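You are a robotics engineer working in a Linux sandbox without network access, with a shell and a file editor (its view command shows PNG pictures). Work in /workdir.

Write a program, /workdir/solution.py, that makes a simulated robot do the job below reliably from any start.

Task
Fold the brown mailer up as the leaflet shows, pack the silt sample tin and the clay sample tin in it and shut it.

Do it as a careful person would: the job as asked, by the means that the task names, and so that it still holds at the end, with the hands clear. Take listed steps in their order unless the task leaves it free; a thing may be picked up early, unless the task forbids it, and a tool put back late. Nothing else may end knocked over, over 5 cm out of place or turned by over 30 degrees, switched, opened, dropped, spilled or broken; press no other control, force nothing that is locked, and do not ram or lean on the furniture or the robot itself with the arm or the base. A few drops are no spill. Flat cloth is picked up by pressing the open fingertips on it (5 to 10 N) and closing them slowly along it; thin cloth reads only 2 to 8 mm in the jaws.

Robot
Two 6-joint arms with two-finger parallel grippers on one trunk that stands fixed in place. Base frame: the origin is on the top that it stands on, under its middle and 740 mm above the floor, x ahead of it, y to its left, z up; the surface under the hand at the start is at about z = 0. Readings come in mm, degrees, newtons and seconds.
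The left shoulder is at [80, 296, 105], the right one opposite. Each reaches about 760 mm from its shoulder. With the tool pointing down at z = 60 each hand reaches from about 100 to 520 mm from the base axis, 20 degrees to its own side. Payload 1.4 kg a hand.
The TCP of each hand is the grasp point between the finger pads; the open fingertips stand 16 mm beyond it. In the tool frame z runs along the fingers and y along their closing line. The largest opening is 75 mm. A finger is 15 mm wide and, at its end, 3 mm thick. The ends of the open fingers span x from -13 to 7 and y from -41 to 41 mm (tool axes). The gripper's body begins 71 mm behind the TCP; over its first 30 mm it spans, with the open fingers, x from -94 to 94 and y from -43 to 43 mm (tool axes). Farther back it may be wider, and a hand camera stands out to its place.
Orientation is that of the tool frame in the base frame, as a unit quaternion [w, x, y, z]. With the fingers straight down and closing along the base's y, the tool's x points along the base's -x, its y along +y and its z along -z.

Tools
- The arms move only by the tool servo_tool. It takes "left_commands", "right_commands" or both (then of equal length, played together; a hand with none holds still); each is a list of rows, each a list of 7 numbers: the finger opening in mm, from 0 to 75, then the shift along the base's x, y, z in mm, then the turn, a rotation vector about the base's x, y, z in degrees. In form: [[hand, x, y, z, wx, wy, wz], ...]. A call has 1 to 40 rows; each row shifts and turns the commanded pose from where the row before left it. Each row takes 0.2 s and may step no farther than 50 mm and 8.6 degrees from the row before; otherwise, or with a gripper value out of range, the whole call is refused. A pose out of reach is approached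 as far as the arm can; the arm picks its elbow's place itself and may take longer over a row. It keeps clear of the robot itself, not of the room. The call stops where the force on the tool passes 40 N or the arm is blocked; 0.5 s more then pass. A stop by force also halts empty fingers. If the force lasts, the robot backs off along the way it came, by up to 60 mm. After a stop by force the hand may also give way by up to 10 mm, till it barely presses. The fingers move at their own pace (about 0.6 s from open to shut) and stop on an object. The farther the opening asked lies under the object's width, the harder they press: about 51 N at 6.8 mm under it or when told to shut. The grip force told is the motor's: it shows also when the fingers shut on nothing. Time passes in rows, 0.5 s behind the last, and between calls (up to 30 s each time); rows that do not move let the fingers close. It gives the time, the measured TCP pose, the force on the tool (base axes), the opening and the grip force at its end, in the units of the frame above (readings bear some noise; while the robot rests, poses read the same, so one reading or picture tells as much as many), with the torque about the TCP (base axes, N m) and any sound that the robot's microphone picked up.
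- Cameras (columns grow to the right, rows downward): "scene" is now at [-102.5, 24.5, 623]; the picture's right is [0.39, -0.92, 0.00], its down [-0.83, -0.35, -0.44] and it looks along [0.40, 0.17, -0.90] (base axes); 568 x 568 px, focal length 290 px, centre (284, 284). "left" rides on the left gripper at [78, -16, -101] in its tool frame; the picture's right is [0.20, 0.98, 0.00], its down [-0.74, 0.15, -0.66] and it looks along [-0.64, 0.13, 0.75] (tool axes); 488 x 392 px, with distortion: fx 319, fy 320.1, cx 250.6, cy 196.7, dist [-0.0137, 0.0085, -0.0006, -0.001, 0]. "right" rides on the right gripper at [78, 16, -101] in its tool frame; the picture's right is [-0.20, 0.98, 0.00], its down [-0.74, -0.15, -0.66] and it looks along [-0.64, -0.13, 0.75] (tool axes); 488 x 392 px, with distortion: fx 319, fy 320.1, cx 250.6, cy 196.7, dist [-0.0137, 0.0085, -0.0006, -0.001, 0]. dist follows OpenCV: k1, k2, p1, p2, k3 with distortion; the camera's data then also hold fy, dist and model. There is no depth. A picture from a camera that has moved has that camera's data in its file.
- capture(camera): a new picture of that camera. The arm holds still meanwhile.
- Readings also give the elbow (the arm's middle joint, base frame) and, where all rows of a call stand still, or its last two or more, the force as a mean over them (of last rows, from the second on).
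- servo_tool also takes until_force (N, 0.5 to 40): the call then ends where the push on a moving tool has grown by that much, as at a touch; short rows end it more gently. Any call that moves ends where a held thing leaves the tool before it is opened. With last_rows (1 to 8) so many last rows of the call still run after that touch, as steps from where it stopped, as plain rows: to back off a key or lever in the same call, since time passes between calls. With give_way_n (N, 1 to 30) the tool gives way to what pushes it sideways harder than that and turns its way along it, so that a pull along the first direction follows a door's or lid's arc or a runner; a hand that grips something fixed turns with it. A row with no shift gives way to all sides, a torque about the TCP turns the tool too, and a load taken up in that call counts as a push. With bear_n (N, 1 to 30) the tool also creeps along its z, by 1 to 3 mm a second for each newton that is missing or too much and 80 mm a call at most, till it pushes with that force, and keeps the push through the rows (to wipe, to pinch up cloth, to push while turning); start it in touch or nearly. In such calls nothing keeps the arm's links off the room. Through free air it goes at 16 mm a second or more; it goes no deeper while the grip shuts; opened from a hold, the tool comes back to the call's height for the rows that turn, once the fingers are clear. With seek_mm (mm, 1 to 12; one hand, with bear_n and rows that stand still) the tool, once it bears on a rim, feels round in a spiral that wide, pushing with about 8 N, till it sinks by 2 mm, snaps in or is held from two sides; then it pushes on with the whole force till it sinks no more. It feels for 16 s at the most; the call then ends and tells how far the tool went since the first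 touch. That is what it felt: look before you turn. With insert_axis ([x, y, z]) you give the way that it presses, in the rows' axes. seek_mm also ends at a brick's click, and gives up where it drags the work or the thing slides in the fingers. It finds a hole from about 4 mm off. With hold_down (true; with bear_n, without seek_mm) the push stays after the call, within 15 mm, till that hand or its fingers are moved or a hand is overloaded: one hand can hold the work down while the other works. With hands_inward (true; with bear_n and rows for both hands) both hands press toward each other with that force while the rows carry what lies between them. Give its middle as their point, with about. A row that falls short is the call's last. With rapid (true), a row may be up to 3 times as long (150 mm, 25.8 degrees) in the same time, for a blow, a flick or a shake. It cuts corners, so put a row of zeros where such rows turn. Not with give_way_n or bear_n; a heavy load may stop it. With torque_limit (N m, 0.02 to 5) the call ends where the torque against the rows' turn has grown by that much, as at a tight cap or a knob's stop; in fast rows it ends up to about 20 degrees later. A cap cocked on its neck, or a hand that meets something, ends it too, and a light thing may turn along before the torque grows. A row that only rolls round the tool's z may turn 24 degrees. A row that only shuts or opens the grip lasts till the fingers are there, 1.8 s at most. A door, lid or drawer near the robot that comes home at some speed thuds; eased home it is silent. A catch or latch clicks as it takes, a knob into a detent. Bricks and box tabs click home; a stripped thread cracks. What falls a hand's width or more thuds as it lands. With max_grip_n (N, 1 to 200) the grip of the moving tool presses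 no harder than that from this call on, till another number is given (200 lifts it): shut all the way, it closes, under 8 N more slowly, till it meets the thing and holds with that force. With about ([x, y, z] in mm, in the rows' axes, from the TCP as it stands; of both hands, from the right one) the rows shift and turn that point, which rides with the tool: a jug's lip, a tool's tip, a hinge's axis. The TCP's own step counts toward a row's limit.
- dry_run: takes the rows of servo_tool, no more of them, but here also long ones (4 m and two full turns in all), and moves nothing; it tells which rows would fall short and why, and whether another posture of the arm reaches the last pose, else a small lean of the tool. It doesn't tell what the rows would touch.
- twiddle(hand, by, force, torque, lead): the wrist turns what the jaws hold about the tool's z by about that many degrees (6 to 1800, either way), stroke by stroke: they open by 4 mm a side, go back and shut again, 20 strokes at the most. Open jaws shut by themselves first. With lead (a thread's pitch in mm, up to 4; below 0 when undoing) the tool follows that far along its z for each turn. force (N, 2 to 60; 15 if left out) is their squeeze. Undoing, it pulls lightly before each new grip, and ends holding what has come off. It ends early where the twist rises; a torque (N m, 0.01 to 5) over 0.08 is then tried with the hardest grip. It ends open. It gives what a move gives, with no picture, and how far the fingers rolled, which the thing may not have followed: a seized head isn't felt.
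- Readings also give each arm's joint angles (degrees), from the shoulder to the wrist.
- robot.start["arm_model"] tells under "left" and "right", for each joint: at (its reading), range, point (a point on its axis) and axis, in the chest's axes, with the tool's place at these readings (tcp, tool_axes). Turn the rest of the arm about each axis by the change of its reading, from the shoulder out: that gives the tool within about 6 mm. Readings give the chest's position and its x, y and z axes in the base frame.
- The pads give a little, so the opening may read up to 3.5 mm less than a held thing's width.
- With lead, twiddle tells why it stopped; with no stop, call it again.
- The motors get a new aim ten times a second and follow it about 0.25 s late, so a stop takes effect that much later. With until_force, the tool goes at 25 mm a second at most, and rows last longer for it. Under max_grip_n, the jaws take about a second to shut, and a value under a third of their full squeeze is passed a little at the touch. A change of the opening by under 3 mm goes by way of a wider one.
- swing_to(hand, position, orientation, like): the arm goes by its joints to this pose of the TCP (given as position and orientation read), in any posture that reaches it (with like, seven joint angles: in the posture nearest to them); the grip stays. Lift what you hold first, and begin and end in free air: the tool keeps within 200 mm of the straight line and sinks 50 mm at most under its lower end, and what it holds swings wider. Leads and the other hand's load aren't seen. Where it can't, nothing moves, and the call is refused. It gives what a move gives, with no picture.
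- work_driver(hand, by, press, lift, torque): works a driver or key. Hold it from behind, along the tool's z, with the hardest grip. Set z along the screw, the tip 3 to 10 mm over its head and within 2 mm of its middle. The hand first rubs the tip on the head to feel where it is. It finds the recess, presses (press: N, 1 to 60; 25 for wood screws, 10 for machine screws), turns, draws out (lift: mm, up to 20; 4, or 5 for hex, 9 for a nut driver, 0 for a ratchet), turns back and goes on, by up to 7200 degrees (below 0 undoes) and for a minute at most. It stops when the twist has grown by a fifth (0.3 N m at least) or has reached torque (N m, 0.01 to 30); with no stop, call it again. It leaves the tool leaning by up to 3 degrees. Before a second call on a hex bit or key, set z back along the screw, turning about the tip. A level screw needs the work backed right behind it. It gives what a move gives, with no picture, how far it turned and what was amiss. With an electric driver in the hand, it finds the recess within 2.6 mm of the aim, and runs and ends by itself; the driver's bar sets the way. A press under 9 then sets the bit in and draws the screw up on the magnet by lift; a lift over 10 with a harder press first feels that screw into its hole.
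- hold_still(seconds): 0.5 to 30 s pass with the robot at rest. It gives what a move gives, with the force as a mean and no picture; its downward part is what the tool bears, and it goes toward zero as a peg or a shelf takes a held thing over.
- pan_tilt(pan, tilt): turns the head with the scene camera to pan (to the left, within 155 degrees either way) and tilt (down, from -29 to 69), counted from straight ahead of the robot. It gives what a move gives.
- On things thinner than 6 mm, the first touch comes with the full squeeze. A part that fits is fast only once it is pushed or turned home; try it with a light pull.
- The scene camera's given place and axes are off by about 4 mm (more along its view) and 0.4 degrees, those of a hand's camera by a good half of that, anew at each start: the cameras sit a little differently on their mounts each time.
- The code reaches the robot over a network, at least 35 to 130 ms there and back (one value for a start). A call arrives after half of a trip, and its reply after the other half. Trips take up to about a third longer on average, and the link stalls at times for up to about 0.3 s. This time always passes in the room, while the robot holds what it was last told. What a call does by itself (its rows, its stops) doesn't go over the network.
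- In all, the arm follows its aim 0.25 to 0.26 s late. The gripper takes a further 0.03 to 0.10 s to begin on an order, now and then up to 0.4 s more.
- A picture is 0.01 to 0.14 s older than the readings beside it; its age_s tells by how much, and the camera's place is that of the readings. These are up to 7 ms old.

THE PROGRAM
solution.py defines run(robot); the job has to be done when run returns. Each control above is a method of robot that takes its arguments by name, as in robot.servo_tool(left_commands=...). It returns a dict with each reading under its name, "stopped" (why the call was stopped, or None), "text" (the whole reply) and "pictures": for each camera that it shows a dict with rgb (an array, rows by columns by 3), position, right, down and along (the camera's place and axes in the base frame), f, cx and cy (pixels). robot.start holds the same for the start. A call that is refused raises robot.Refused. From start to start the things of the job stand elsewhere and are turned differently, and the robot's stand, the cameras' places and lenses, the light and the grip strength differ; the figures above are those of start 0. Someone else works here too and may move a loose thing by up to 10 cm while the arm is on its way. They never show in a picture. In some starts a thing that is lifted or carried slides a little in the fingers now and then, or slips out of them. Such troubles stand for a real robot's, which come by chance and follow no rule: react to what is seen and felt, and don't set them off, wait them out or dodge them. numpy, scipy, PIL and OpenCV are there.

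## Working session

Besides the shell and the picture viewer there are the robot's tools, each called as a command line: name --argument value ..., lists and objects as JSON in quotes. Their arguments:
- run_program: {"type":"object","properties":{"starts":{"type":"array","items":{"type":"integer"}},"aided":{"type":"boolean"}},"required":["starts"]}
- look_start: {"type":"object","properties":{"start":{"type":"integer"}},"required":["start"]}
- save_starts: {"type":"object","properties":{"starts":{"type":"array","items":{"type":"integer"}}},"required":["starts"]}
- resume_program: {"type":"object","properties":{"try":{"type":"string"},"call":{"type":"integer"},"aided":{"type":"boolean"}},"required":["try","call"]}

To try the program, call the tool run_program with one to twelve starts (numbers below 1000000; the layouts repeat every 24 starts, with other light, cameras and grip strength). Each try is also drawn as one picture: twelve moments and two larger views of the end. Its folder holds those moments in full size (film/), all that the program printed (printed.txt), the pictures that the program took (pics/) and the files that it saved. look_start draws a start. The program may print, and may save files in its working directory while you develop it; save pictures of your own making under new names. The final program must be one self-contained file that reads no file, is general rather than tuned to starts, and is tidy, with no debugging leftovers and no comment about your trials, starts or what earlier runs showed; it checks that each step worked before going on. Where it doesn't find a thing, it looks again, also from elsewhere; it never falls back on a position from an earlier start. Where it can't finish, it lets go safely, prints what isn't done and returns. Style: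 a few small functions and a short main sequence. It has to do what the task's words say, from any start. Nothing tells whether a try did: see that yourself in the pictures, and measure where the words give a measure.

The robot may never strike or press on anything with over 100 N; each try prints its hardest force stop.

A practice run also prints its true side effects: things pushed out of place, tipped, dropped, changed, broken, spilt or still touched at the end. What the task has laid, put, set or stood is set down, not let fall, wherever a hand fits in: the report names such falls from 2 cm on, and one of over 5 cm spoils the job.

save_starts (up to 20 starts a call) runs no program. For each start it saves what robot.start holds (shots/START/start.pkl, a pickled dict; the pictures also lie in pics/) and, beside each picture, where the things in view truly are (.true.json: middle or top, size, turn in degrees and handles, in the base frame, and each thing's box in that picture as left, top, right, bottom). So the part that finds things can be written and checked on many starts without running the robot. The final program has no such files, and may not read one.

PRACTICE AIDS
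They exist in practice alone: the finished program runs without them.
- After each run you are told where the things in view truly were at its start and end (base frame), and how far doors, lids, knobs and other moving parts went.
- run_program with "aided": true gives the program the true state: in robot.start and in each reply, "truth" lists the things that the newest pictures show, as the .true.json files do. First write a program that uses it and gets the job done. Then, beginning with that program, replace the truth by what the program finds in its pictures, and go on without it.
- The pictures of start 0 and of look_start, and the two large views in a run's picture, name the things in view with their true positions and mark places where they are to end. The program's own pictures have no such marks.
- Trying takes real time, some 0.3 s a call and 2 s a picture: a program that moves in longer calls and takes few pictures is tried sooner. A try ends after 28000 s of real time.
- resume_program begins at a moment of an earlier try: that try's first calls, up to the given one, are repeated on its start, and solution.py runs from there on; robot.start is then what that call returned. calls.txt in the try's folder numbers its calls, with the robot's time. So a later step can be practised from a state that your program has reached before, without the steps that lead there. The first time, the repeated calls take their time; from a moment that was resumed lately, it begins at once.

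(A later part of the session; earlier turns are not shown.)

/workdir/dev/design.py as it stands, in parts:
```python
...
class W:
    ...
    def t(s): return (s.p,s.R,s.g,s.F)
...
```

```bash
cd /workdir; cat dev/exp.py; cat dev/lib.py
```

```text
from cal import *
TIP=np.array([1.,0,14.2])
KP=np.array([250,330,330,17,17,9.])
class Ex:
    """fingertip poses in the mailer's frame"""
    def __init__(s,b,th='th18'):
        s.b=b; s.th=pickle.load(open(f'/workdir/dev/{th}.pkl','rb')); s.sync()
    def sync(s,expect=None):
        if expect and 'Mock' in type(s.b.robot).__name__: s.b.truth['brown mailer']=dict(centre=expect[:2],yaw=expect[2])
        T=s.b.truth; m=T['brown mailer']; s.o=np.array([*m['centre'][:2],0.]); s.R=rot(Z,m['yaw'])
    def cmd(s,h,p,R,g=0,F=None):
        R=s.R@R; a,A=read_for(h,s.o+s.R@np.array(p,float)-R@TIP,R,s.th[h]); a=a+s.b.mem.get('bias'+h,0)
        q,m=ik(h,a,A)
        if m<0: raise RuntimeError(f'unreachable {h} {p} {q}')
        if F is not None:
            P,Ax,_,_=frames(h,q); t=a+A@TIP; a,A=fk(h,q+np.degrees((np.cross(t-P,s.R@np.array(F,float))*Ax).sum(1)/1000/KP))
        return a,A,g
    def tip(s,h):
        p,R=true_tool(h,*s.b.pose(h),s.th[h]); return s.R.T@(p+R@TIP-s.o)
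    def to(s,h,p,R,g=0,settle=True):
        s.b.mem['bias'+h]=0; s.b.jgo(h,*s.cmd(h,p,R,g))
        if settle:
            e=s.R@(np.array(p)-s.tip(h))
            if 0.8<np.linalg.norm(e)<8: s.b.mem['bias'+h]=e; s.b.go(h,[s.cmd(h,p,R,g)])
    def path(s,h,way,step=10,**kw): return s.b.go(h,[s.cmd(h,*w) for w in way],step,**kw)
    def both(s,ways,step=10,**kw): return s.b.play({h:s.b.line(h,[s.cmd(h,*w) for w in way],step) for h,way in ways.items()},**kw)
    def show(s,h,tag=''):
        print(s.b.n,tag,h[0],s.tip(h),'F',s.spring(h),end=''); s.b.angles(only=s.only)
    only=None
    def spring(s,h):
        p,R=s.b.pose(h); q=ik(h,p,R)[0]; P,A,_,_=frames(h,q); J=np.cross(A,p+R@TIP-P)/1000; d=np.radians(ik(h,*s.b.cmd[h])[0]-q)
        return s.R.T@np.linalg.lstsq(J/KP[:,None],d)[0]
def ori(cam_az,lean=0,side=0):
    """camera side towards azimuth; lean: tip turned towards the camera side; side: roll about the tool's x"""
    return rot(Z,cam_az+180)@DOWN@rot(Y,lean)@rot(X,side)
def touch(x,h,p,R,g=0,F=4,z0=9):
    """lower in 1.5 mm steps until the force has grown by F"""
    p=np.array(p,float); p[2]=z0; x.to(h,p+[0,0,6],R,g); x.path(h,[(p,R,g)]); f0=x.b.force(h)[2]
    for k in range(14):
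        p[2]-=1.5; x.path(h,[(p,R,g)]); f=x.b.force(h)[2]-f0
        if f>F-1.5: break
    x.show(h,'touch'); return p

def aim(az,lean,roll):
    """wrist towards azimuth az, leaning from the vertical; roll 0: camera under, 90: camera at azimuth az+90"""
    return rot(Z,az)@rot(Y,lean)@rot(Z,roll+180)@DOWN
def floor(x,h,p,R,g=0,z0=6):
    """finds the height at which the tip touches"""
    p=np.array([p[0],p[1],z0],float); x.to(h,p+[0,0,8],R,g); x.path(h,[(p,R,g)]); ax=R[:,2]/-R[2,2]
    for k in range(10):
        p=p+ax*1.5; x.path(h,[(p,R,g)]); f=x.spring(h)@R[:,2]
        if f>4: break
    z=x.tip(h)[2]+.06*f; x.show(h,f'floor {z:.1f}'); x.path(h,[(p-ax*4,R,g)]); return z
def settle(x,h,p,R,g=0,n=3,tol=.5,F=None):
    for k in range(n):
        x.path(h,[(p,R,g,F)],3); e=np.array(p)-x.tip(h)
        if abs(e[2])<tol and np.linalg.norm(e)<2.5*tol: break
        x.b.mem['bias'+h]=x.b.mem['bias'+h]+x.R@e*.8
def pin(x,h,p,R,N=14,z=3,via=35):
    p=np.array([p[0],p[1],z],float); ax=R[:,2]
    x.to(h,p+[0,0,via],R); x.path(h,[(p+[0,0,5],R)]); d=0
    for k in range(4):
        x.path(h,[(p+ax*d,R,0,ax*N*.5)],4); f=x.spring(h)@ax
        if f>N-2 or 'Mock' in str(x.b.robot): break
        d+=min(4,(N-f)/2.2)
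    x.show(h,'pin')
def chain(o,t,ov):
    """point on the outer face of the inner wall"""
    d=lambda a:np.array([np.cos(np.radians(a)),0,np.sin(np.radians(a))])
    return np.array([88.3,0,1.5])+55*d(o)+7*d(o+t/2)+(52-ov)*d(o+t)+1.5*d(o+t-90)
def mock(x): return 'Mock' in type(x.b.robot).__name__
def land(x,pts,z=0,deep=4.5,g=0):
    """pts {h:(uv,R)}: lowers the tips from 6 mm over the surface; returns the height at which each touches"""
    x.both({h:[([*p,z+6],R,g)] for h,(p,R) in pts.items()},15)
    for h,(p,R) in pts.items(): x.b.mem['bias'+h]=x.b.mem['bias'+h]+x.R@(np.array([*p,z+6])-x.tip(h))*[.7,.7,0]
    for d in (deep,deep+3):
        x.both({h:[(np.array([*p,z])+R[:,2]*d,R,g)] for h,(p,R) in pts.items()},3)
        if all(x.spring(h)@R[:,2]>4.5 for h,(p,R) in pts.items()): break
    out={h:z if mock(x) else x.tip(h)[2]+.06*(x.spring(h)@R[:,2])*-R[2,2] for h,(p,R) in pts.items()}
    for h in pts: x.show(h,f'land {out[h]:.1f}')
    return out
def hover(x,pts,z=50):
    for h in pts: x.b.mem['bias'+h]=0
    x.b.play({h:x.b.jline(h,*x.cmd(h,[*p,z],R,0)) for h,(p,R) in pts.items()})
def drag(x,goal,pts,N=5):
    hover(x,pts); zs=land(x,pts,3); F=[0,0,-N]
    Rg=x.R.T@rot(Z,goal[2]); og=x.R.T@(np.array([*goal[:2],0])-x.o); S={h:x.tip(h) for h in pts}
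    G={h:og+Rg@[*S[h][:2],zs[h]] for h in pts}; C=dict(G); a=rv(Rg)[2]
    x.both({h:[(og*t+rot(Z,a*t)@[*S[h][:2],zs[h]],pts[h][1],0,F) for t in np.linspace(0,1,6)] for h in pts},step=6)
    for k in range(2):
        for h in pts: x.show(h); e=G[h]-x.tip(h); e[2]=0; C[h]=C[h]+e*.9*(not mock(x))
        x.both({h:[(C[h],pts[h][1],0,F)] for h in pts},step=4)
    x.both({h:[(G[h],pts[h][1]),(G[h]+[0,0,4],pts[h][1]),(G[h]+[0,0,50],pts[h][1])] for h in pts}); x.b.snap('scene'); x.sync(goal); x.b.angles()
def pin2(x,h,p,R,N=14,z=3):
    zz=land(x,{h:(p,R)},z)[h]; x.path(h,[([*p,zz],R,0,R[:,2]*N)]); x.show(h,'pin')
def choose(x,paths,leans=(0,12),fixed=None):
    """paths {h:[points in mailer frame]} -> {h:R} with the widest margins"""
    import coll
    C={}
    for h,P in paths.items():
        C[h]=[]
        for lean in leans:
            for az in (range(0,360,45) if lean else [0]):
                for roll in range(0,360,30):
                    R=aim(az,lean,roll); Q=[ik(h,*read_for(h,x.o+x.R@np.array(p,float)-x.R@R@TIP,x.R@R,x.th[h])) for p in P]; m=min(a[1] for a in Q)
                    if m<4: continue
                    g=min(coll.gaps({h:q})[h] for q,_ in Q)
                    if g>6: C[h].append((min(g,m*3,25)-lean*.5,(az,lean,roll),np.array([coll.spheres(h,q,coll.SF) for q,_ in Q])))
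    r=coll.SF[:,3]; best=(-99,)
    if len(C)==1:
        (h,c),=C.items(); a=max(c,key=lambda a:a[0]); print(a[:2]); return {h:aim(*a[1])}
    for a in sorted(C['left'],key=lambda a:-a[0]):
        for b in sorted(C['right'],key=lambda a:-a[0]):
            if min(a[0],b[0])<=best[0]: break
            s=min(a[0],b[0],(np.linalg.norm(a[2][:,:,None]-b[2][:,None],axis=3)-r[:,None]-r).min())
            if s>best[0]: best=(s,a[1],b[1])
    print('choose',best); return {'left':aim(*best[1]),'right':aim(*best[2])}
def drag2(x,goal,pts,N=5):
    Rg=x.R.T@rot(Z,goal[2]); og=x.R.T@(np.array([*goal[:2],0])-x.o)
    O=choose(x,{h:[[*p,3],og+Rg@[*p,3]] for h,p in pts.items()}); drag(x,goal,{h:(p,O[h]) for h,p in pts.items()},N)
def ray(az,lean,roll):
    """like aim, but the lean is that of the line from the wrist to the tip"""
    return aim(az,lean,roll)@rot(Y,-14)
def choose2(x,cands):
    """cands {h:[(cost,tag,[(p,R)..])]} -> best pair"""
    import coll
    C={}
    for h,L in cands.items():
        C[h]=[]
        for cost,tag,way in L:
            Q=[ik(h,*read_for(h,x.o+x.R@np.array(p,float)-x.R@R@TIP,x.R@R,x.th[h])) for p,R in way]; m=min(a[1] for a in Q)
            if m<4: continue
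            g=min(coll.gaps({h:q})[h] for q,_ in Q)
            if g>6: C[h].append((min(g,m*3,25)-cost,tag,np.array([coll.spheres(h,q,coll.SF) for q,_ in Q]),way))
    r=coll.SF[:,3]; best=(-99,)
    if len(C)==1:
        (h,c),=C.items(); a=max(c,key=lambda a:a[0]); print(a[:2]); return {h:a[3]}
    for a in sorted(C['left'],key=lambda a:-a[0]):
        for b in sorted(C['right'],key=lambda a:-a[0]):
            if min(a[0],b[0])<=best[0]: break
            s=min(a[0],b[0],(np.linalg.norm(a[2][:,:,None]-b[2][:,None],axis=3)-r[:,None]-r).min())
            if s>best[0]: best=(s,a,b)
    print('choose',best[0],best[1][1],best[2][1]); return {'left':best[1][3],'right':best[2][3]}
def drag3(x,goal,pts,deep=7,lean=22):
    Rg=x.R.T@rot(Z,goal[2]); og=x.R.T@(np.array([*goal[:2],0])-x.o); G={h:og+Rg@[*p,3] for h,p in pts.items()}; a=rv(Rg)[2]
    m={h:unit(G[h]-[*p,3]) for h,p in pts.items()}; az={h:np.degrees(np.arctan2(v[1],v[0])) for h,v in m.items()}
    W=choose2(x,{h:[(abs(da)*.2,(da,roll),[(w,ray(az[h]+da,lean,roll)) for w in ([*p,0],G[h],[*p,30],G[h]+[0,0,30])]) for da in (0,-30,30) for roll in range(0,360,30)] for h,p in pts.items()})
    O={h:W[h][0][1] for h in pts}; hover(x,{h:(p,O[h]) for h,p in pts.items()},30)
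    x.both({h:[([*p,10],O[h]),([*p,3-deep],O[h])] for h,p in pts.items()},8)
    for h in pts: x.show(h)
    x.both({h:[(og*t+rot(Z,a*t)@[*p,3-deep]+m[h]*min(1,t*5)*8,O[h]) for t in np.linspace(0,1,6)] for h,p in pts.items()},step=6)
    for h in pts: x.show(h); print(G[h])
    x.both({h:[(G[h]+[0,0,4],O[h]),(G[h]+[0,0,30],O[h])] for h in pts}); x.b.snap('scene'); x.sync(goal); x.b.angles()
def drag4(x,goal,pts,N=8,lean=10,step=5,ahead=20):
    Rg=x.R.T@rot(Z,goal[2]); og=x.R.T@(np.array([*goal[:2],0])-x.o); G={h:og+Rg@[*p,3] for h,p in pts.items()}; a=rv(Rg)[2]
    m={h:unit(G[h]-[*p,3]) for h,p in pts.items()}; az={h:np.degrees(np.arctan2(v[1],v[0])) for h,v in m.items()}
    W=choose2(x,{h:[(abs(da)*.2,(da,roll),[(w,ray(az[h]+da,lean,roll)) for w in ([*p,0],G[h],[*p,45],G[h]+[0,0,45])]) for da in (0,-30,30) for roll in range(0,360,30)] for h,p in pts.items()})
    O={h:W[h][0][1] for h in pts}
    x.b.play({h:x.b.jline(h,*x.cmd(h,[*p,45],O[h],0)) for h,p in pts.items()})
    x.both({h:[([*p,7],O[h])] for h,p in pts.items()},12); t0=x.b.r['clock']
    x.b.play({h:[(*x.b.cmd[h],0)]*8 for h in pts},bear_n=N); print(x.b.r['clock']-t0)
    for h in pts: x.show(h); print(x.b.force(h))
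    S={h:x.tip(h) for h in pts}
    x.both({h:[(og*t+rot(Z,a*t)@[*p,7]+m[h]*min(1,t*5)*ahead,O[h]) for t in np.linspace(0,1,6)] for h,p in pts.items()},step=step,bear_n=N); print(x.b.r['clock']-t0)
    E={h:x.o+x.R@x.tip(h) for h in pts}
    for h in pts: x.show(h); print(G[h],x.b.force(h))
    x.b.snap('scene'); x.sync(goal)
    for h in pts: print('slip',h,x.R.T@(E[h]-x.o)-S[h])
    x.b.play({h:[(*x.b.cmd[h],0)] for h in pts})
    x.b.play({h:x.b.line(h,[(x.b.cmd[h][0]+[0,0,45],)]) for h in pts}); x.b.snap('scene'); x.sync(goal); x.b.angles()
    for h in pts: print('cmd off',x.b.pose(h)[0]-x.b.cmd[h][0])
import pickle, os, sys, time
from kin import *
np.set_printoptions(precision=1,suppress=True,linewidth=200)
H=('left','right')
def rv(R): return Rot.from_matrix(R).as_rotvec(degrees=True)
def Rv(v): return Rot.from_rotvec(v,degrees=True).as_matrix()
CAMR={}
for h,s in SIDE.items():
    al=unit([-0.643,0.133*s,0.754]); ri=unit([0.202*s,0.979,0]); ri=unit(ri-al*(ri@al))
    CAMR[h]=np.column_stack([ri,np.cross(al,ri),al])
def look(h,eye,target,up=Z):
    """tool pose for camera at eye, looking at target; picture's down ~ up"""
    al=unit(np.array(target,float)-eye); dn=unit(np.array(up,float)-al*(al@up)); C=np.column_stack([np.cross(dn,al),dn,al])
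    R=C@CAMR[h].T
    return np.array(eye,float)-R@CAMP[h],R
class Bot:
    def __init__(s,robot,resume=None):
        s.robot=robot; s.r=robot.start; s.log=[]; s.n=0; s.truth={}
        s.cmd={h:s.pose(h) for h in H}; s.grip={h:75. for h in H}; s.mem={}
        if resume:
            st=pickle.load(open(f'/workdir/runs/{resume[0]}/log.pkl','rb'))
            e=[e for e in st if e['n']==resume[1]][-1]
            s.cmd=e['cmd']; s.grip=e['grip']; s.n=e['n']; s.mem=e['mem']; s.truth=e['known']
        s.keep('start',robot.start)
    def keep(s,name,r):
        if 'clock' in r: s.r=r
        for t in r.get('truth',{}).get('things',[]) if isinstance(r.get('truth'),dict) else r.get('truth',[]): s.truth[t['name'].replace('brown mailer ','')]=t
        e={k:v for k,v in r.items() if k not in('pictures',)}
        e['cams']={c:{a:b for a,b in p.items() if a!='rgb'} for c,p in r.get('pictures',{}).items()}
        e.update(n=s.n,name=name,cmd=dict(s.cmd),grip=dict(s.grip),mem=dict(s.mem),known=dict(s.truth),state={k:v for k,v in s.r.items() if k[:4] in('left','righ')}); s.log.append(e)
    def save(s): pickle.dump(s.log,open('log.pkl','wb'))
    def call(s,name,**kw):
        r=getattr(s.robot,name)(**kw); s.n+=1; s.keep(name,r); return r
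    def pose(s,h): return np.array(s.r[h+'_position'],float),q2R(s.r[h+'_orientation'])
    def q(s,h): return six(s.r[h+'_joint angles'])
    def force(s,h): return np.array(s.r[h+'_wrist_force'])
    def snap(s,c): return s.call('capture',camera=c)['pictures'][c]
    def play(s,paths,**kw):
        """paths: {hand:[(p,R,grip)]}, one row each"""
        n=max(len(v) for v in paths.values())
        for i in range(0,n,40):
            rows={}
            for h,v in paths.items():
                rows[h+'_commands']=out=[]
                for k in range(i,min(n,i+40)):
                    p,R,g=v[min(k,len(v)-1)]; p0,R0=s.cmd[h]
                    out.append([float(g),*map(float,p-p0),*map(float,rv(R@R0.T))]); s.cmd[h]=(np.array(p,float),R); s.grip[h]=g
            r=s.call('servo_tool',**rows,**kw)
            odd=[l for l in r['text'].split('\n') if not l.startswith(('left_','right_','clock','chest','head','left joints allow','right joints allow','stops so far'))]
            if odd or r['stopped']: print('   !',s.n,[l[:150] for l in odd])
            if r['stopped'] or any('short' in l for l in odd):
                for h in (H if r['stopped'] else paths): s.cmd[h]=s.pose(h)
                s.log[-1]['cmd']=dict(s.cmd)
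                if 'held thing' in (r['stopped'] or ''):
                    k=i+int(r['stopped'].split('row ')[1].split()[0])-1; hs=list(paths)
                    return s.play({h:s.line(h,[paths[h][min(k,len(paths[h])-1)]])[:]+paths[h][k+1:] for h in hs},**kw)
                if not kw.get('until_force'): raise RuntimeError('blocked')
                return False
        return True
    def line(s,h,way,step=25,turn=7):
        out=[]; p0,R0=s.cmd[h]; g0=s.grip[h]
        for w in way:
            p=np.array(w[0],float); R=w[1] if len(w)>1 and w[1] is not None else R0; g=w[2] if len(w)>2 else g0
            v=rv(R@R0.T); n=max(1,int(np.ceil(max(np.linalg.norm(p-p0)/step,np.linalg.norm(v)/turn))))
            out+=[(p0+(p-p0)*k/n,Rv(v*k/n)@R0,g) for k in range(1,n+1)]; p0,R0,g0=p,R,g
        return out
    def go(s,h,way,step=25,turn=7,**kw): return s.play({h:s.line(h,way,step,turn)},**kw)
    def jline(s,h,p,R,g=None,step=35,turn=7.5):
        q0=ik(h,*s.cmd[h])[0]; q1,m=ik(h,p,R); g=s.grip[h] if g is None else g
        if m<0: print('   unreachable',h,p,q1,m)
        n=1
        while True:
            P=[fk(h,q0+(q1-q0)*k/n) for k in range(n+1)]
            if all(np.linalg.norm(a[0]-b[0])<step and np.linalg.norm(rv(a[1]@b[1].T))<turn for a,b in zip(P,P[1:])): break
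            n+=1
        return [(a[0],a[1],g) for a in P[1:]]
    def jgo(s,h,p,R,g=None): return s.play({h:s.jline(h,np.array(p,float),R,g)})
    def show(s,h,tag=''):
        p,R=s.pose(h); print(f'{s.n} {tag} {h[0]} p',p,'err',p-s.cmd[h][0],rv(R@s.cmd[h][1].T),'F',s.force(h),'gap',s.r[h+'_finger_gap'])
    def angles(s,r=None,only=None):
        t=(r or s.log[-1]).get('truth',[]); t=t.get('things',[]) if isinstance(t,dict) else t
        ab=lambda n:''.join(w[0] for w in n.split()[2:])
        print(' ',' '.join(f"{ab(x['name'])}={x['now']:.0f}" for x in sorted(t,key=lambda x:x['name']) if 'now' in x and (ab(x['name']) in only if only else abs(x['now'])>.5)),*[f"@{x['centre'][0]:.0f},{x['centre'][1]:.0f},{x['centre'][2]:.0f} {x['yaw']:.0f} t{x['tilt']}" for x in t if x['name']=='brown mailer'])
def runner(f,resume=None):
    def run(robot):
        b=Bot(robot,resume)
        try: f(b)
        except RuntimeError as e: print('MOCK FAIL',e,[l.lineno for l in __import__('traceback').extract_tb(e.__traceback__)])
        finally:
            b.save()
    return run
DOWN=np.diag([-1.,1,-1])
```

```bash
cd /workdir; cat > /tmp/lastdefs.py <<'E'
import ast,sys
src=open('/workdir/dev/design.py').read(); t=ast.parse(src)
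d={}
for n in t.body:
    if isinstance(n,ast.FunctionDef): d[n.name]=ast.get_source_segment(src,n)
if len(sys.argv)==1: print({k:len(v) for k,v in d.items()})
for k in sys.argv[1:]: print(d[k])
E
python3 /tmp/lastdefs.py; for r in 034 042 044 045 055 056 057 062 068 073; do echo "== $r"; cat runs/${r}_start18/solution.py; done
```

```text
{'place': 125, 'margins': 341, 'score': 79, 'brief': 99, 'scan': 215, 'D': 74, 'flip': 740, 'run_way': 432, 'reach': 896, 'up': 130, 'push': 869, 'slide': 536, 'do_flip': 197, 'do_pin': 281, 'hi': 41, 'angles_now': 199, 'transit_margin': 651, 'over': 950, 'backway': 916, 'lidpt': 165, 'lidn': 72, 'wingway': 544, 'rearway': 973, 'padoff': 153, 'rearway2': 964, 'lidway': 761, 'prise': 480, 'earway': 718, 'earpt': 210, 'ear': 570, 'rollway': 825, 'mir': 275, 'O': 33, 'lift': 140, 'carry': 219, 'grab': 358, 'tilt': 98, 'let_go': 153, 'tumble': 349, 'move_tin': 274, 'stroke': 191, 'opt': 717, 'nudge': 317, 'wingturn': 448, 'turn': 417, 'S': 49, 'SP': 63, 'oth': 34, 'clickway': 179, 'click': 260, 'withdraw': 137, 'ears': 447, 'side': 454, 'holder': 93, 'wingfork': 74, 'flaproll': 553, 'pack': 668, 'wing': 237, 'vz': 76, 'ridge': 54, 'shutway': 808, 'shut': 255, 'packway': 178}
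== 034
import sys; sys.path.insert(0,'/workdir/dev')
from design import *
def trial(x,h,name,c,az,L,roll,side,N,k):
    b=x.b; c=np.array([*c,0.]); d=D(az); rad=lambda t:d*np.cos(np.radians(t))+Z*np.sin(np.radians(t)); R=lambda t:rot(d,side)@aim(az,1-k*t,roll)
    z=land(x,{h:((c+d*(L+8))[:2],R(0))})[h]; x.path(h,[(c+d*(L+2.5)+Z*(z-2.5),R(0),0,-N*d)],2); t0=x.tip(h); print(name,N,k,t0)
    for t in (8,14,20,25,30,35,40,45,50,55):
        x.path(h,[(c+rad(t)*(L+2)+Z*(z-.5),R(t),0,-N*rad(t)+3*rad(t+90))],2)
        if mock(x): continue
        a=b.truth[name]['now']; p=x.tip(h)-c-Z*(t0[2]+1.5); F=x.spring(h); print(f' {t}: {a:.1f} rad {p@rad(a):.1f} tan {p@rad(a+90):.1f} Fr {-F@rad(a):.1f} Ft {F@rad(a+90):.1f}')
        if t>10 and a<t/3: break
    x.path(h,[(x.tip(h)+d*8,R(t))]); x.path(h,[(c+d*(L+10)+Z*50,R(0))],20)
def main(b):
    x=Ex(b); x.only=['tf']; h='right'
    pin=W([0,145,3],aim(-135,25,-90)); x.path('left',[(x.tip('left')*[1,1,0]+Z*2.7,pin.R,0,[3,8,-29])]); x.show('left')
    trial(x,h,'tuck flap',(10,213.6),90,48.4,-90,10,17,0); up(x,['left']); b.snap('scene'); x.sync()
    pin=W([-10,165,3],aim(-150,25,-90)); ws=flip('rlw',(77,168),0,43,-90)
    reach(x,{'right':ws[0],'left':hi(pin)}); do_pin(x,'left',pin,22,(5,2,0)); x.sync(); trial(x,h,'right lid wing',(77,168),0,43,-90,0,10,.35); up(x,['left']); b.snap('scene'); x.sync()
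    pin=W([10,165,3],aim(-30,25,90)); ws=flip('llw',(-77,168),180,43,90)
    reach(x,{'left':ws[0],'right':hi(pin)}); do_pin(x,'right',pin,22,(-5,2,0)); x.sync(); trial(x,'left','left lid wing',(-77,168),180,43,90,0,10,0); up(x,['right']); b.snap('scene'); x.sync()
run=runner(main,('031_start18',20))
== 042
import sys; sys.path.insert(0,'/workdir/dev')
from design import *
def main(b):
    x=Ex(b); x.only=['tf','l','bw','rlw']; h='right'
    pin=W([-20,-5,3],aim(210,15,-45)); ws=rearway2(10,8,0,(12,25))[:11]
    reach(x,{h:ws[0],'left':hi(pin)}); do_pin(x,'left',pin,18,(0,2,0)); x.sync()
    z=land(x,{h:(ws[1].p[:2],ws[1].R)})[h]; run_way(x,h,ws[2:],z); b.snap('scene'); b.call('hold_still',seconds=10); x.show(h)
    x.path(h,[(lidpt(98,122,80,4),ws[-1].R),(lidpt(98,125,65,4),ws[-1].R),(lidpt(145,125,65,4),ws[-1].R)]); x.show(h); b.snap('scene'); b.angles()
run=runner(main,('034_start18',84))
== 044
import sys; sys.path.insert(0,'/workdir/dev')
from design import *
def main(b):
    x=Ex(b); x.only=['fw','bw','rfe','lfe']; h='right'
    up(x,['left']); x.path(h,[(x.tip(h)+[50,0,0],x.R.T@b.pose(h)[1])],20)
    R=aim(210,15,-30); reach(x,{'left':W([8,15,45],R)}); x.path('left',[([8,20,9],R),([8,56+97,9],R)],12); x.show('left')
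    x.path('left',[([8,56+70,9],R),([8,56+60,45],R)],20); b.snap('scene'); x.sync([200,0,-85]); b.angles()
    pin=W([-40,15,3],aim(150,25,30)); ws=prise('fw',(-25,-54),-90,54.5,90,17,k=.15)
    reach(x,{'left':hi(pin),h:ws[0]}); do_pin(x,'left',pin,24,(0,-5,0)); x.sync()
    z=land(x,{h:(ws[1].p[:2],ws[1].R)})[h]; run_way(x,h,ws[2:],z); b.snap('scene')
    x.path(h,[(x.tip(h)+[0,-10,20],ws[0].R)]); b.snap('scene'); b.angles()
run=runner(main,('042_start18',104))
== 045
import sys; sys.path.insert(0,'/workdir/dev')
from design import *
def main(b):
    x=Ex(b); x.only=['fw','bw']; h='right'
    ws=over('fw',(-25,-54),-90,54.5,90,11,l0=5,l1=30,N=12)
    x.path(h,[(ws[0].p,ws[0].R)]); run_way(x,h,ws[1:-3]); b.snap('scene')
    for k in range(2): b.call('hold_still',seconds=30); x.show(h)
    run_way(x,h,ws[-3:]); b.snap('scene'); b.angles()
run=runner(main,('044_start18',133))
== 055
import sys; sys.path.insert(0,'/workdir/dev')
from design import *
def main(b):
    x=Ex(b); h='right'; x.only=['fw','rfe','lfe']
    R=aim(-90,15,90); c=np.array([-25,-54,1.5]); rad=lambda t:-Y*np.cos(np.radians(t))+Z*np.sin(np.radians(t)); at=lambda t,r=44:c+rad(t)*r+rad(t-90)*3.5
    x.path(h,[(at(115),R),(at(125),R)],4); x.show(h)
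    for t,F in ((135,4),(140,8),(145,14),(150,20),(152,26)): x.path(h,[(at(t),R,0,rad(t+90)*F)],2); x.show(h)
    b.call('hold_still',seconds=15); x.show(h); x.path(h,[(at(t,48),R) for t in (140,120,100)]+[(at(90,75),R)],6); x.show(h)
run=runner(main,('045_start18',145))
== 056
import sys; sys.path.insert(0,'/workdir/dev')
from design import *
def stroke(x,h,ws,hold=10,k=3):
    reach(x,{h:ws[0]}); run_way(x,h,ws[1:-k-2],0,False); run_way(x,h,ws[-k-2:-k]); x.b.call('hold_still',seconds=hold); x.show(h); run_way(x,h,ws[-k:],0,False)
def main(b):
    x=Ex(b); h='right'; x.only=['fw','bw','l','rfe','rbe']
    lift(x,'left',75); move_tin(x,h,(274,-199),(330,-420)); reach(x,{'left':PARK})
    p,R=grab(x,h,-25,0,off=0); carry(x,h,p,R,(162,10,-90),5); let_go(x,h); reach(x,{h:PARK}); b.snap('scene'); x.sync()
    pin=W([-155,10,3],aim(180,20,90)); reach(x,{'left':hi(pin)}); do_pin(x,'left',pin,24,(0,2,0)); x.sync()
    stroke(x,h,lidway(),12,5); b.snap('scene'); x.sync()
    stroke(x,h,ear('rbe',(-28,10,50,90),(15,40,-120),(-10,42,-120),out=(30,0,30)),1)
    stroke(x,h,ear('rbe',(48,80,110,145),(-45,35,40),(-45,35,40),out=(30,-10,30)))
    stroke(x,h,ear('rfe',(-28,10,50,80,110,143),(-45,10,-60),(25,25,15),into=(20,0,40))); b.snap('scene'); b.angles()
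run=runner(main,('055_start18',153))
== 057
import sys; sys.path.insert(0,'/workdir/dev')
from design import *
def main(b):
    x=Ex(b); h='right'; x.only=['fw','bw','l','rfe','rbe','row','rwt','riw']; x.A={'bw':139,'fw':91}
    ws=lidway(); w=ws[-7]; x.path(h,[(lidpt(56,46,148,4),w.R,0,lidn(148)*9)],2); x.show(h); b.call('hold_still',seconds=12); x.show(h); run_way(x,h,ws[-5:],0,False); b.snap('scene'); x.sync()
    stroke(x,h,ear('rbe',(-28,10,50,95),(15,40,-120),(-10,42,-120),out=(30,0,30)),1); b.snap('right'); b.angles()
    stroke(x,h,ear('rbe',(48,80,110,145),(-45,35,40),(-45,35,40),out=(30,-10,30))); b.snap('scene'); x.sync()
    stroke(x,h,ear('rfe',(-28,10,50,80,110,143),(-45,10,-60),(25,25,15),into=(20,0,40))); b.snap('scene'); b.angles()
run=runner(main,('056_start18',174))
== 062
import sys; sys.path.insert(0,'/workdir/dev')
from design import *
def main(b):
    x=Ex(b); h='right'; x.only=['fw','bw','rfe','rbe','row','rwt','riw']; K=dict(into=(20,0,25),out=(25,0,30))
    lift(x,'left',75); reach(x,{h:PARK}); b.snap('scene'); x.sync(); p,R=grab(x,'left',-40,30); carry(x,'left',p,R,(168,15,-90),12)
    stroke(x,h,ear('rbe',(-28,10,50,95),(14,37,-77),(-2,53,-109),z=22,**K),1); b.snap('right'); x.sync()
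    stroke(x,h,ear('rbe',(45,90,125,158),(-36,38,22),(-25,39,57),z=27,**K)); b.snap('right'); b.angles(); x.sync()
    stroke(x,h,ear('rfe',(-28,20,70,115,155),(-5,18,103),(13,49,18),z=34,**K)); b.snap('scene'); b.angles()
    ws=nudge(); reach(x,{h:ws[0]}); run_way(x,h,ws[1:5],0,False); run_way(x,h,ws[5:],0,False)
    reach(x,{h:PARK}); let_go(x,'left'); reach(x,{'left':PARK}); b.snap('scene'); x.sync(); b.angles()
    p,R=grab(x,h,-25,0); carry(x,h,p,R,(225,0,-62),5); tumble(x,h,p,R,62); let_go(x,h)
    ws=rollway(); reach(x,{h:ws[0]}); b.snap('scene'); x.sync(); p,R=grab(x,'left',-40,30); x.path('left',[(p,R,0,-Z*15)]); b.snap('scene'); b.angles()
run=runner(main,('057_start18',178))
== 068
import sys; sys.path.insert(0,'/workdir/dev')
from design import *
def main(b):
    x=Ex(b); x.only=['fw','bw','lfe','lbe','low','lwt','liw','llw']
    withdraw(x,'right'); reach(x,{'right':PARK}); let_go(x,'left'); reach(x,{'left':PARK}); p,R=b.cmd['left']; b.call('swing_to',hand='left',position=list(p),orientation=list(np.roll(Rot.from_matrix(R).as_quat(),1))); b.show('left'); b.snap('scene'); x.sync()
    h='left'; p,R=grab(x,'right',-40,30); carry(x,'right',p,R,SP(h,(168,15,-90)),12); ears(x,h,True)
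    reach(x,{h:PARK}); let_go(x,'right'); reach(x,{'right':PARK}); b.snap('scene'); x.sync(); b.angles(); side(x,h)
    reach(x,{h:PARK}); let_go(x,'right'); reach(x,{'right':PARK}); b.snap('scene'); x.sync(); b.angles()
run=runner(main,('066_start18',279))
== 073
import sys; sys.path.insert(0,'/workdir/dev')
from design import *
def main(b):
    x=Ex(b); x.only=['l','tf','rlw','llw','fw','bw']
    pack(x,'left','silt sample tin'); x.sync(); pack(x,'right','clay sample tin'); x.sync()
    h='right'; p,R=grab(x,'left',-40,30); carry(x,'left',p,R,(215,45,-86),12)
    turn(x,h,flaproll(),7); x.sync(); wing(x,h); reach(x,{h:PARK}); let_go(x,'left'); reach(x,{'left':PARK}); x.sync()
    h='left'; p,R=grab(x,'right',-40,30); carry(x,'right',p,R,SP(h,(215,45,-86)),12); wing(x,h); reach(x,{h:PARK}); let_go(x,'right'); x.sync(); b.angles()
    shut(x,'right',s0=40); reach(x,{'right':PARK}); b.snap('scene'); b.angles()
run=runner(main,('068_start18',359))
```

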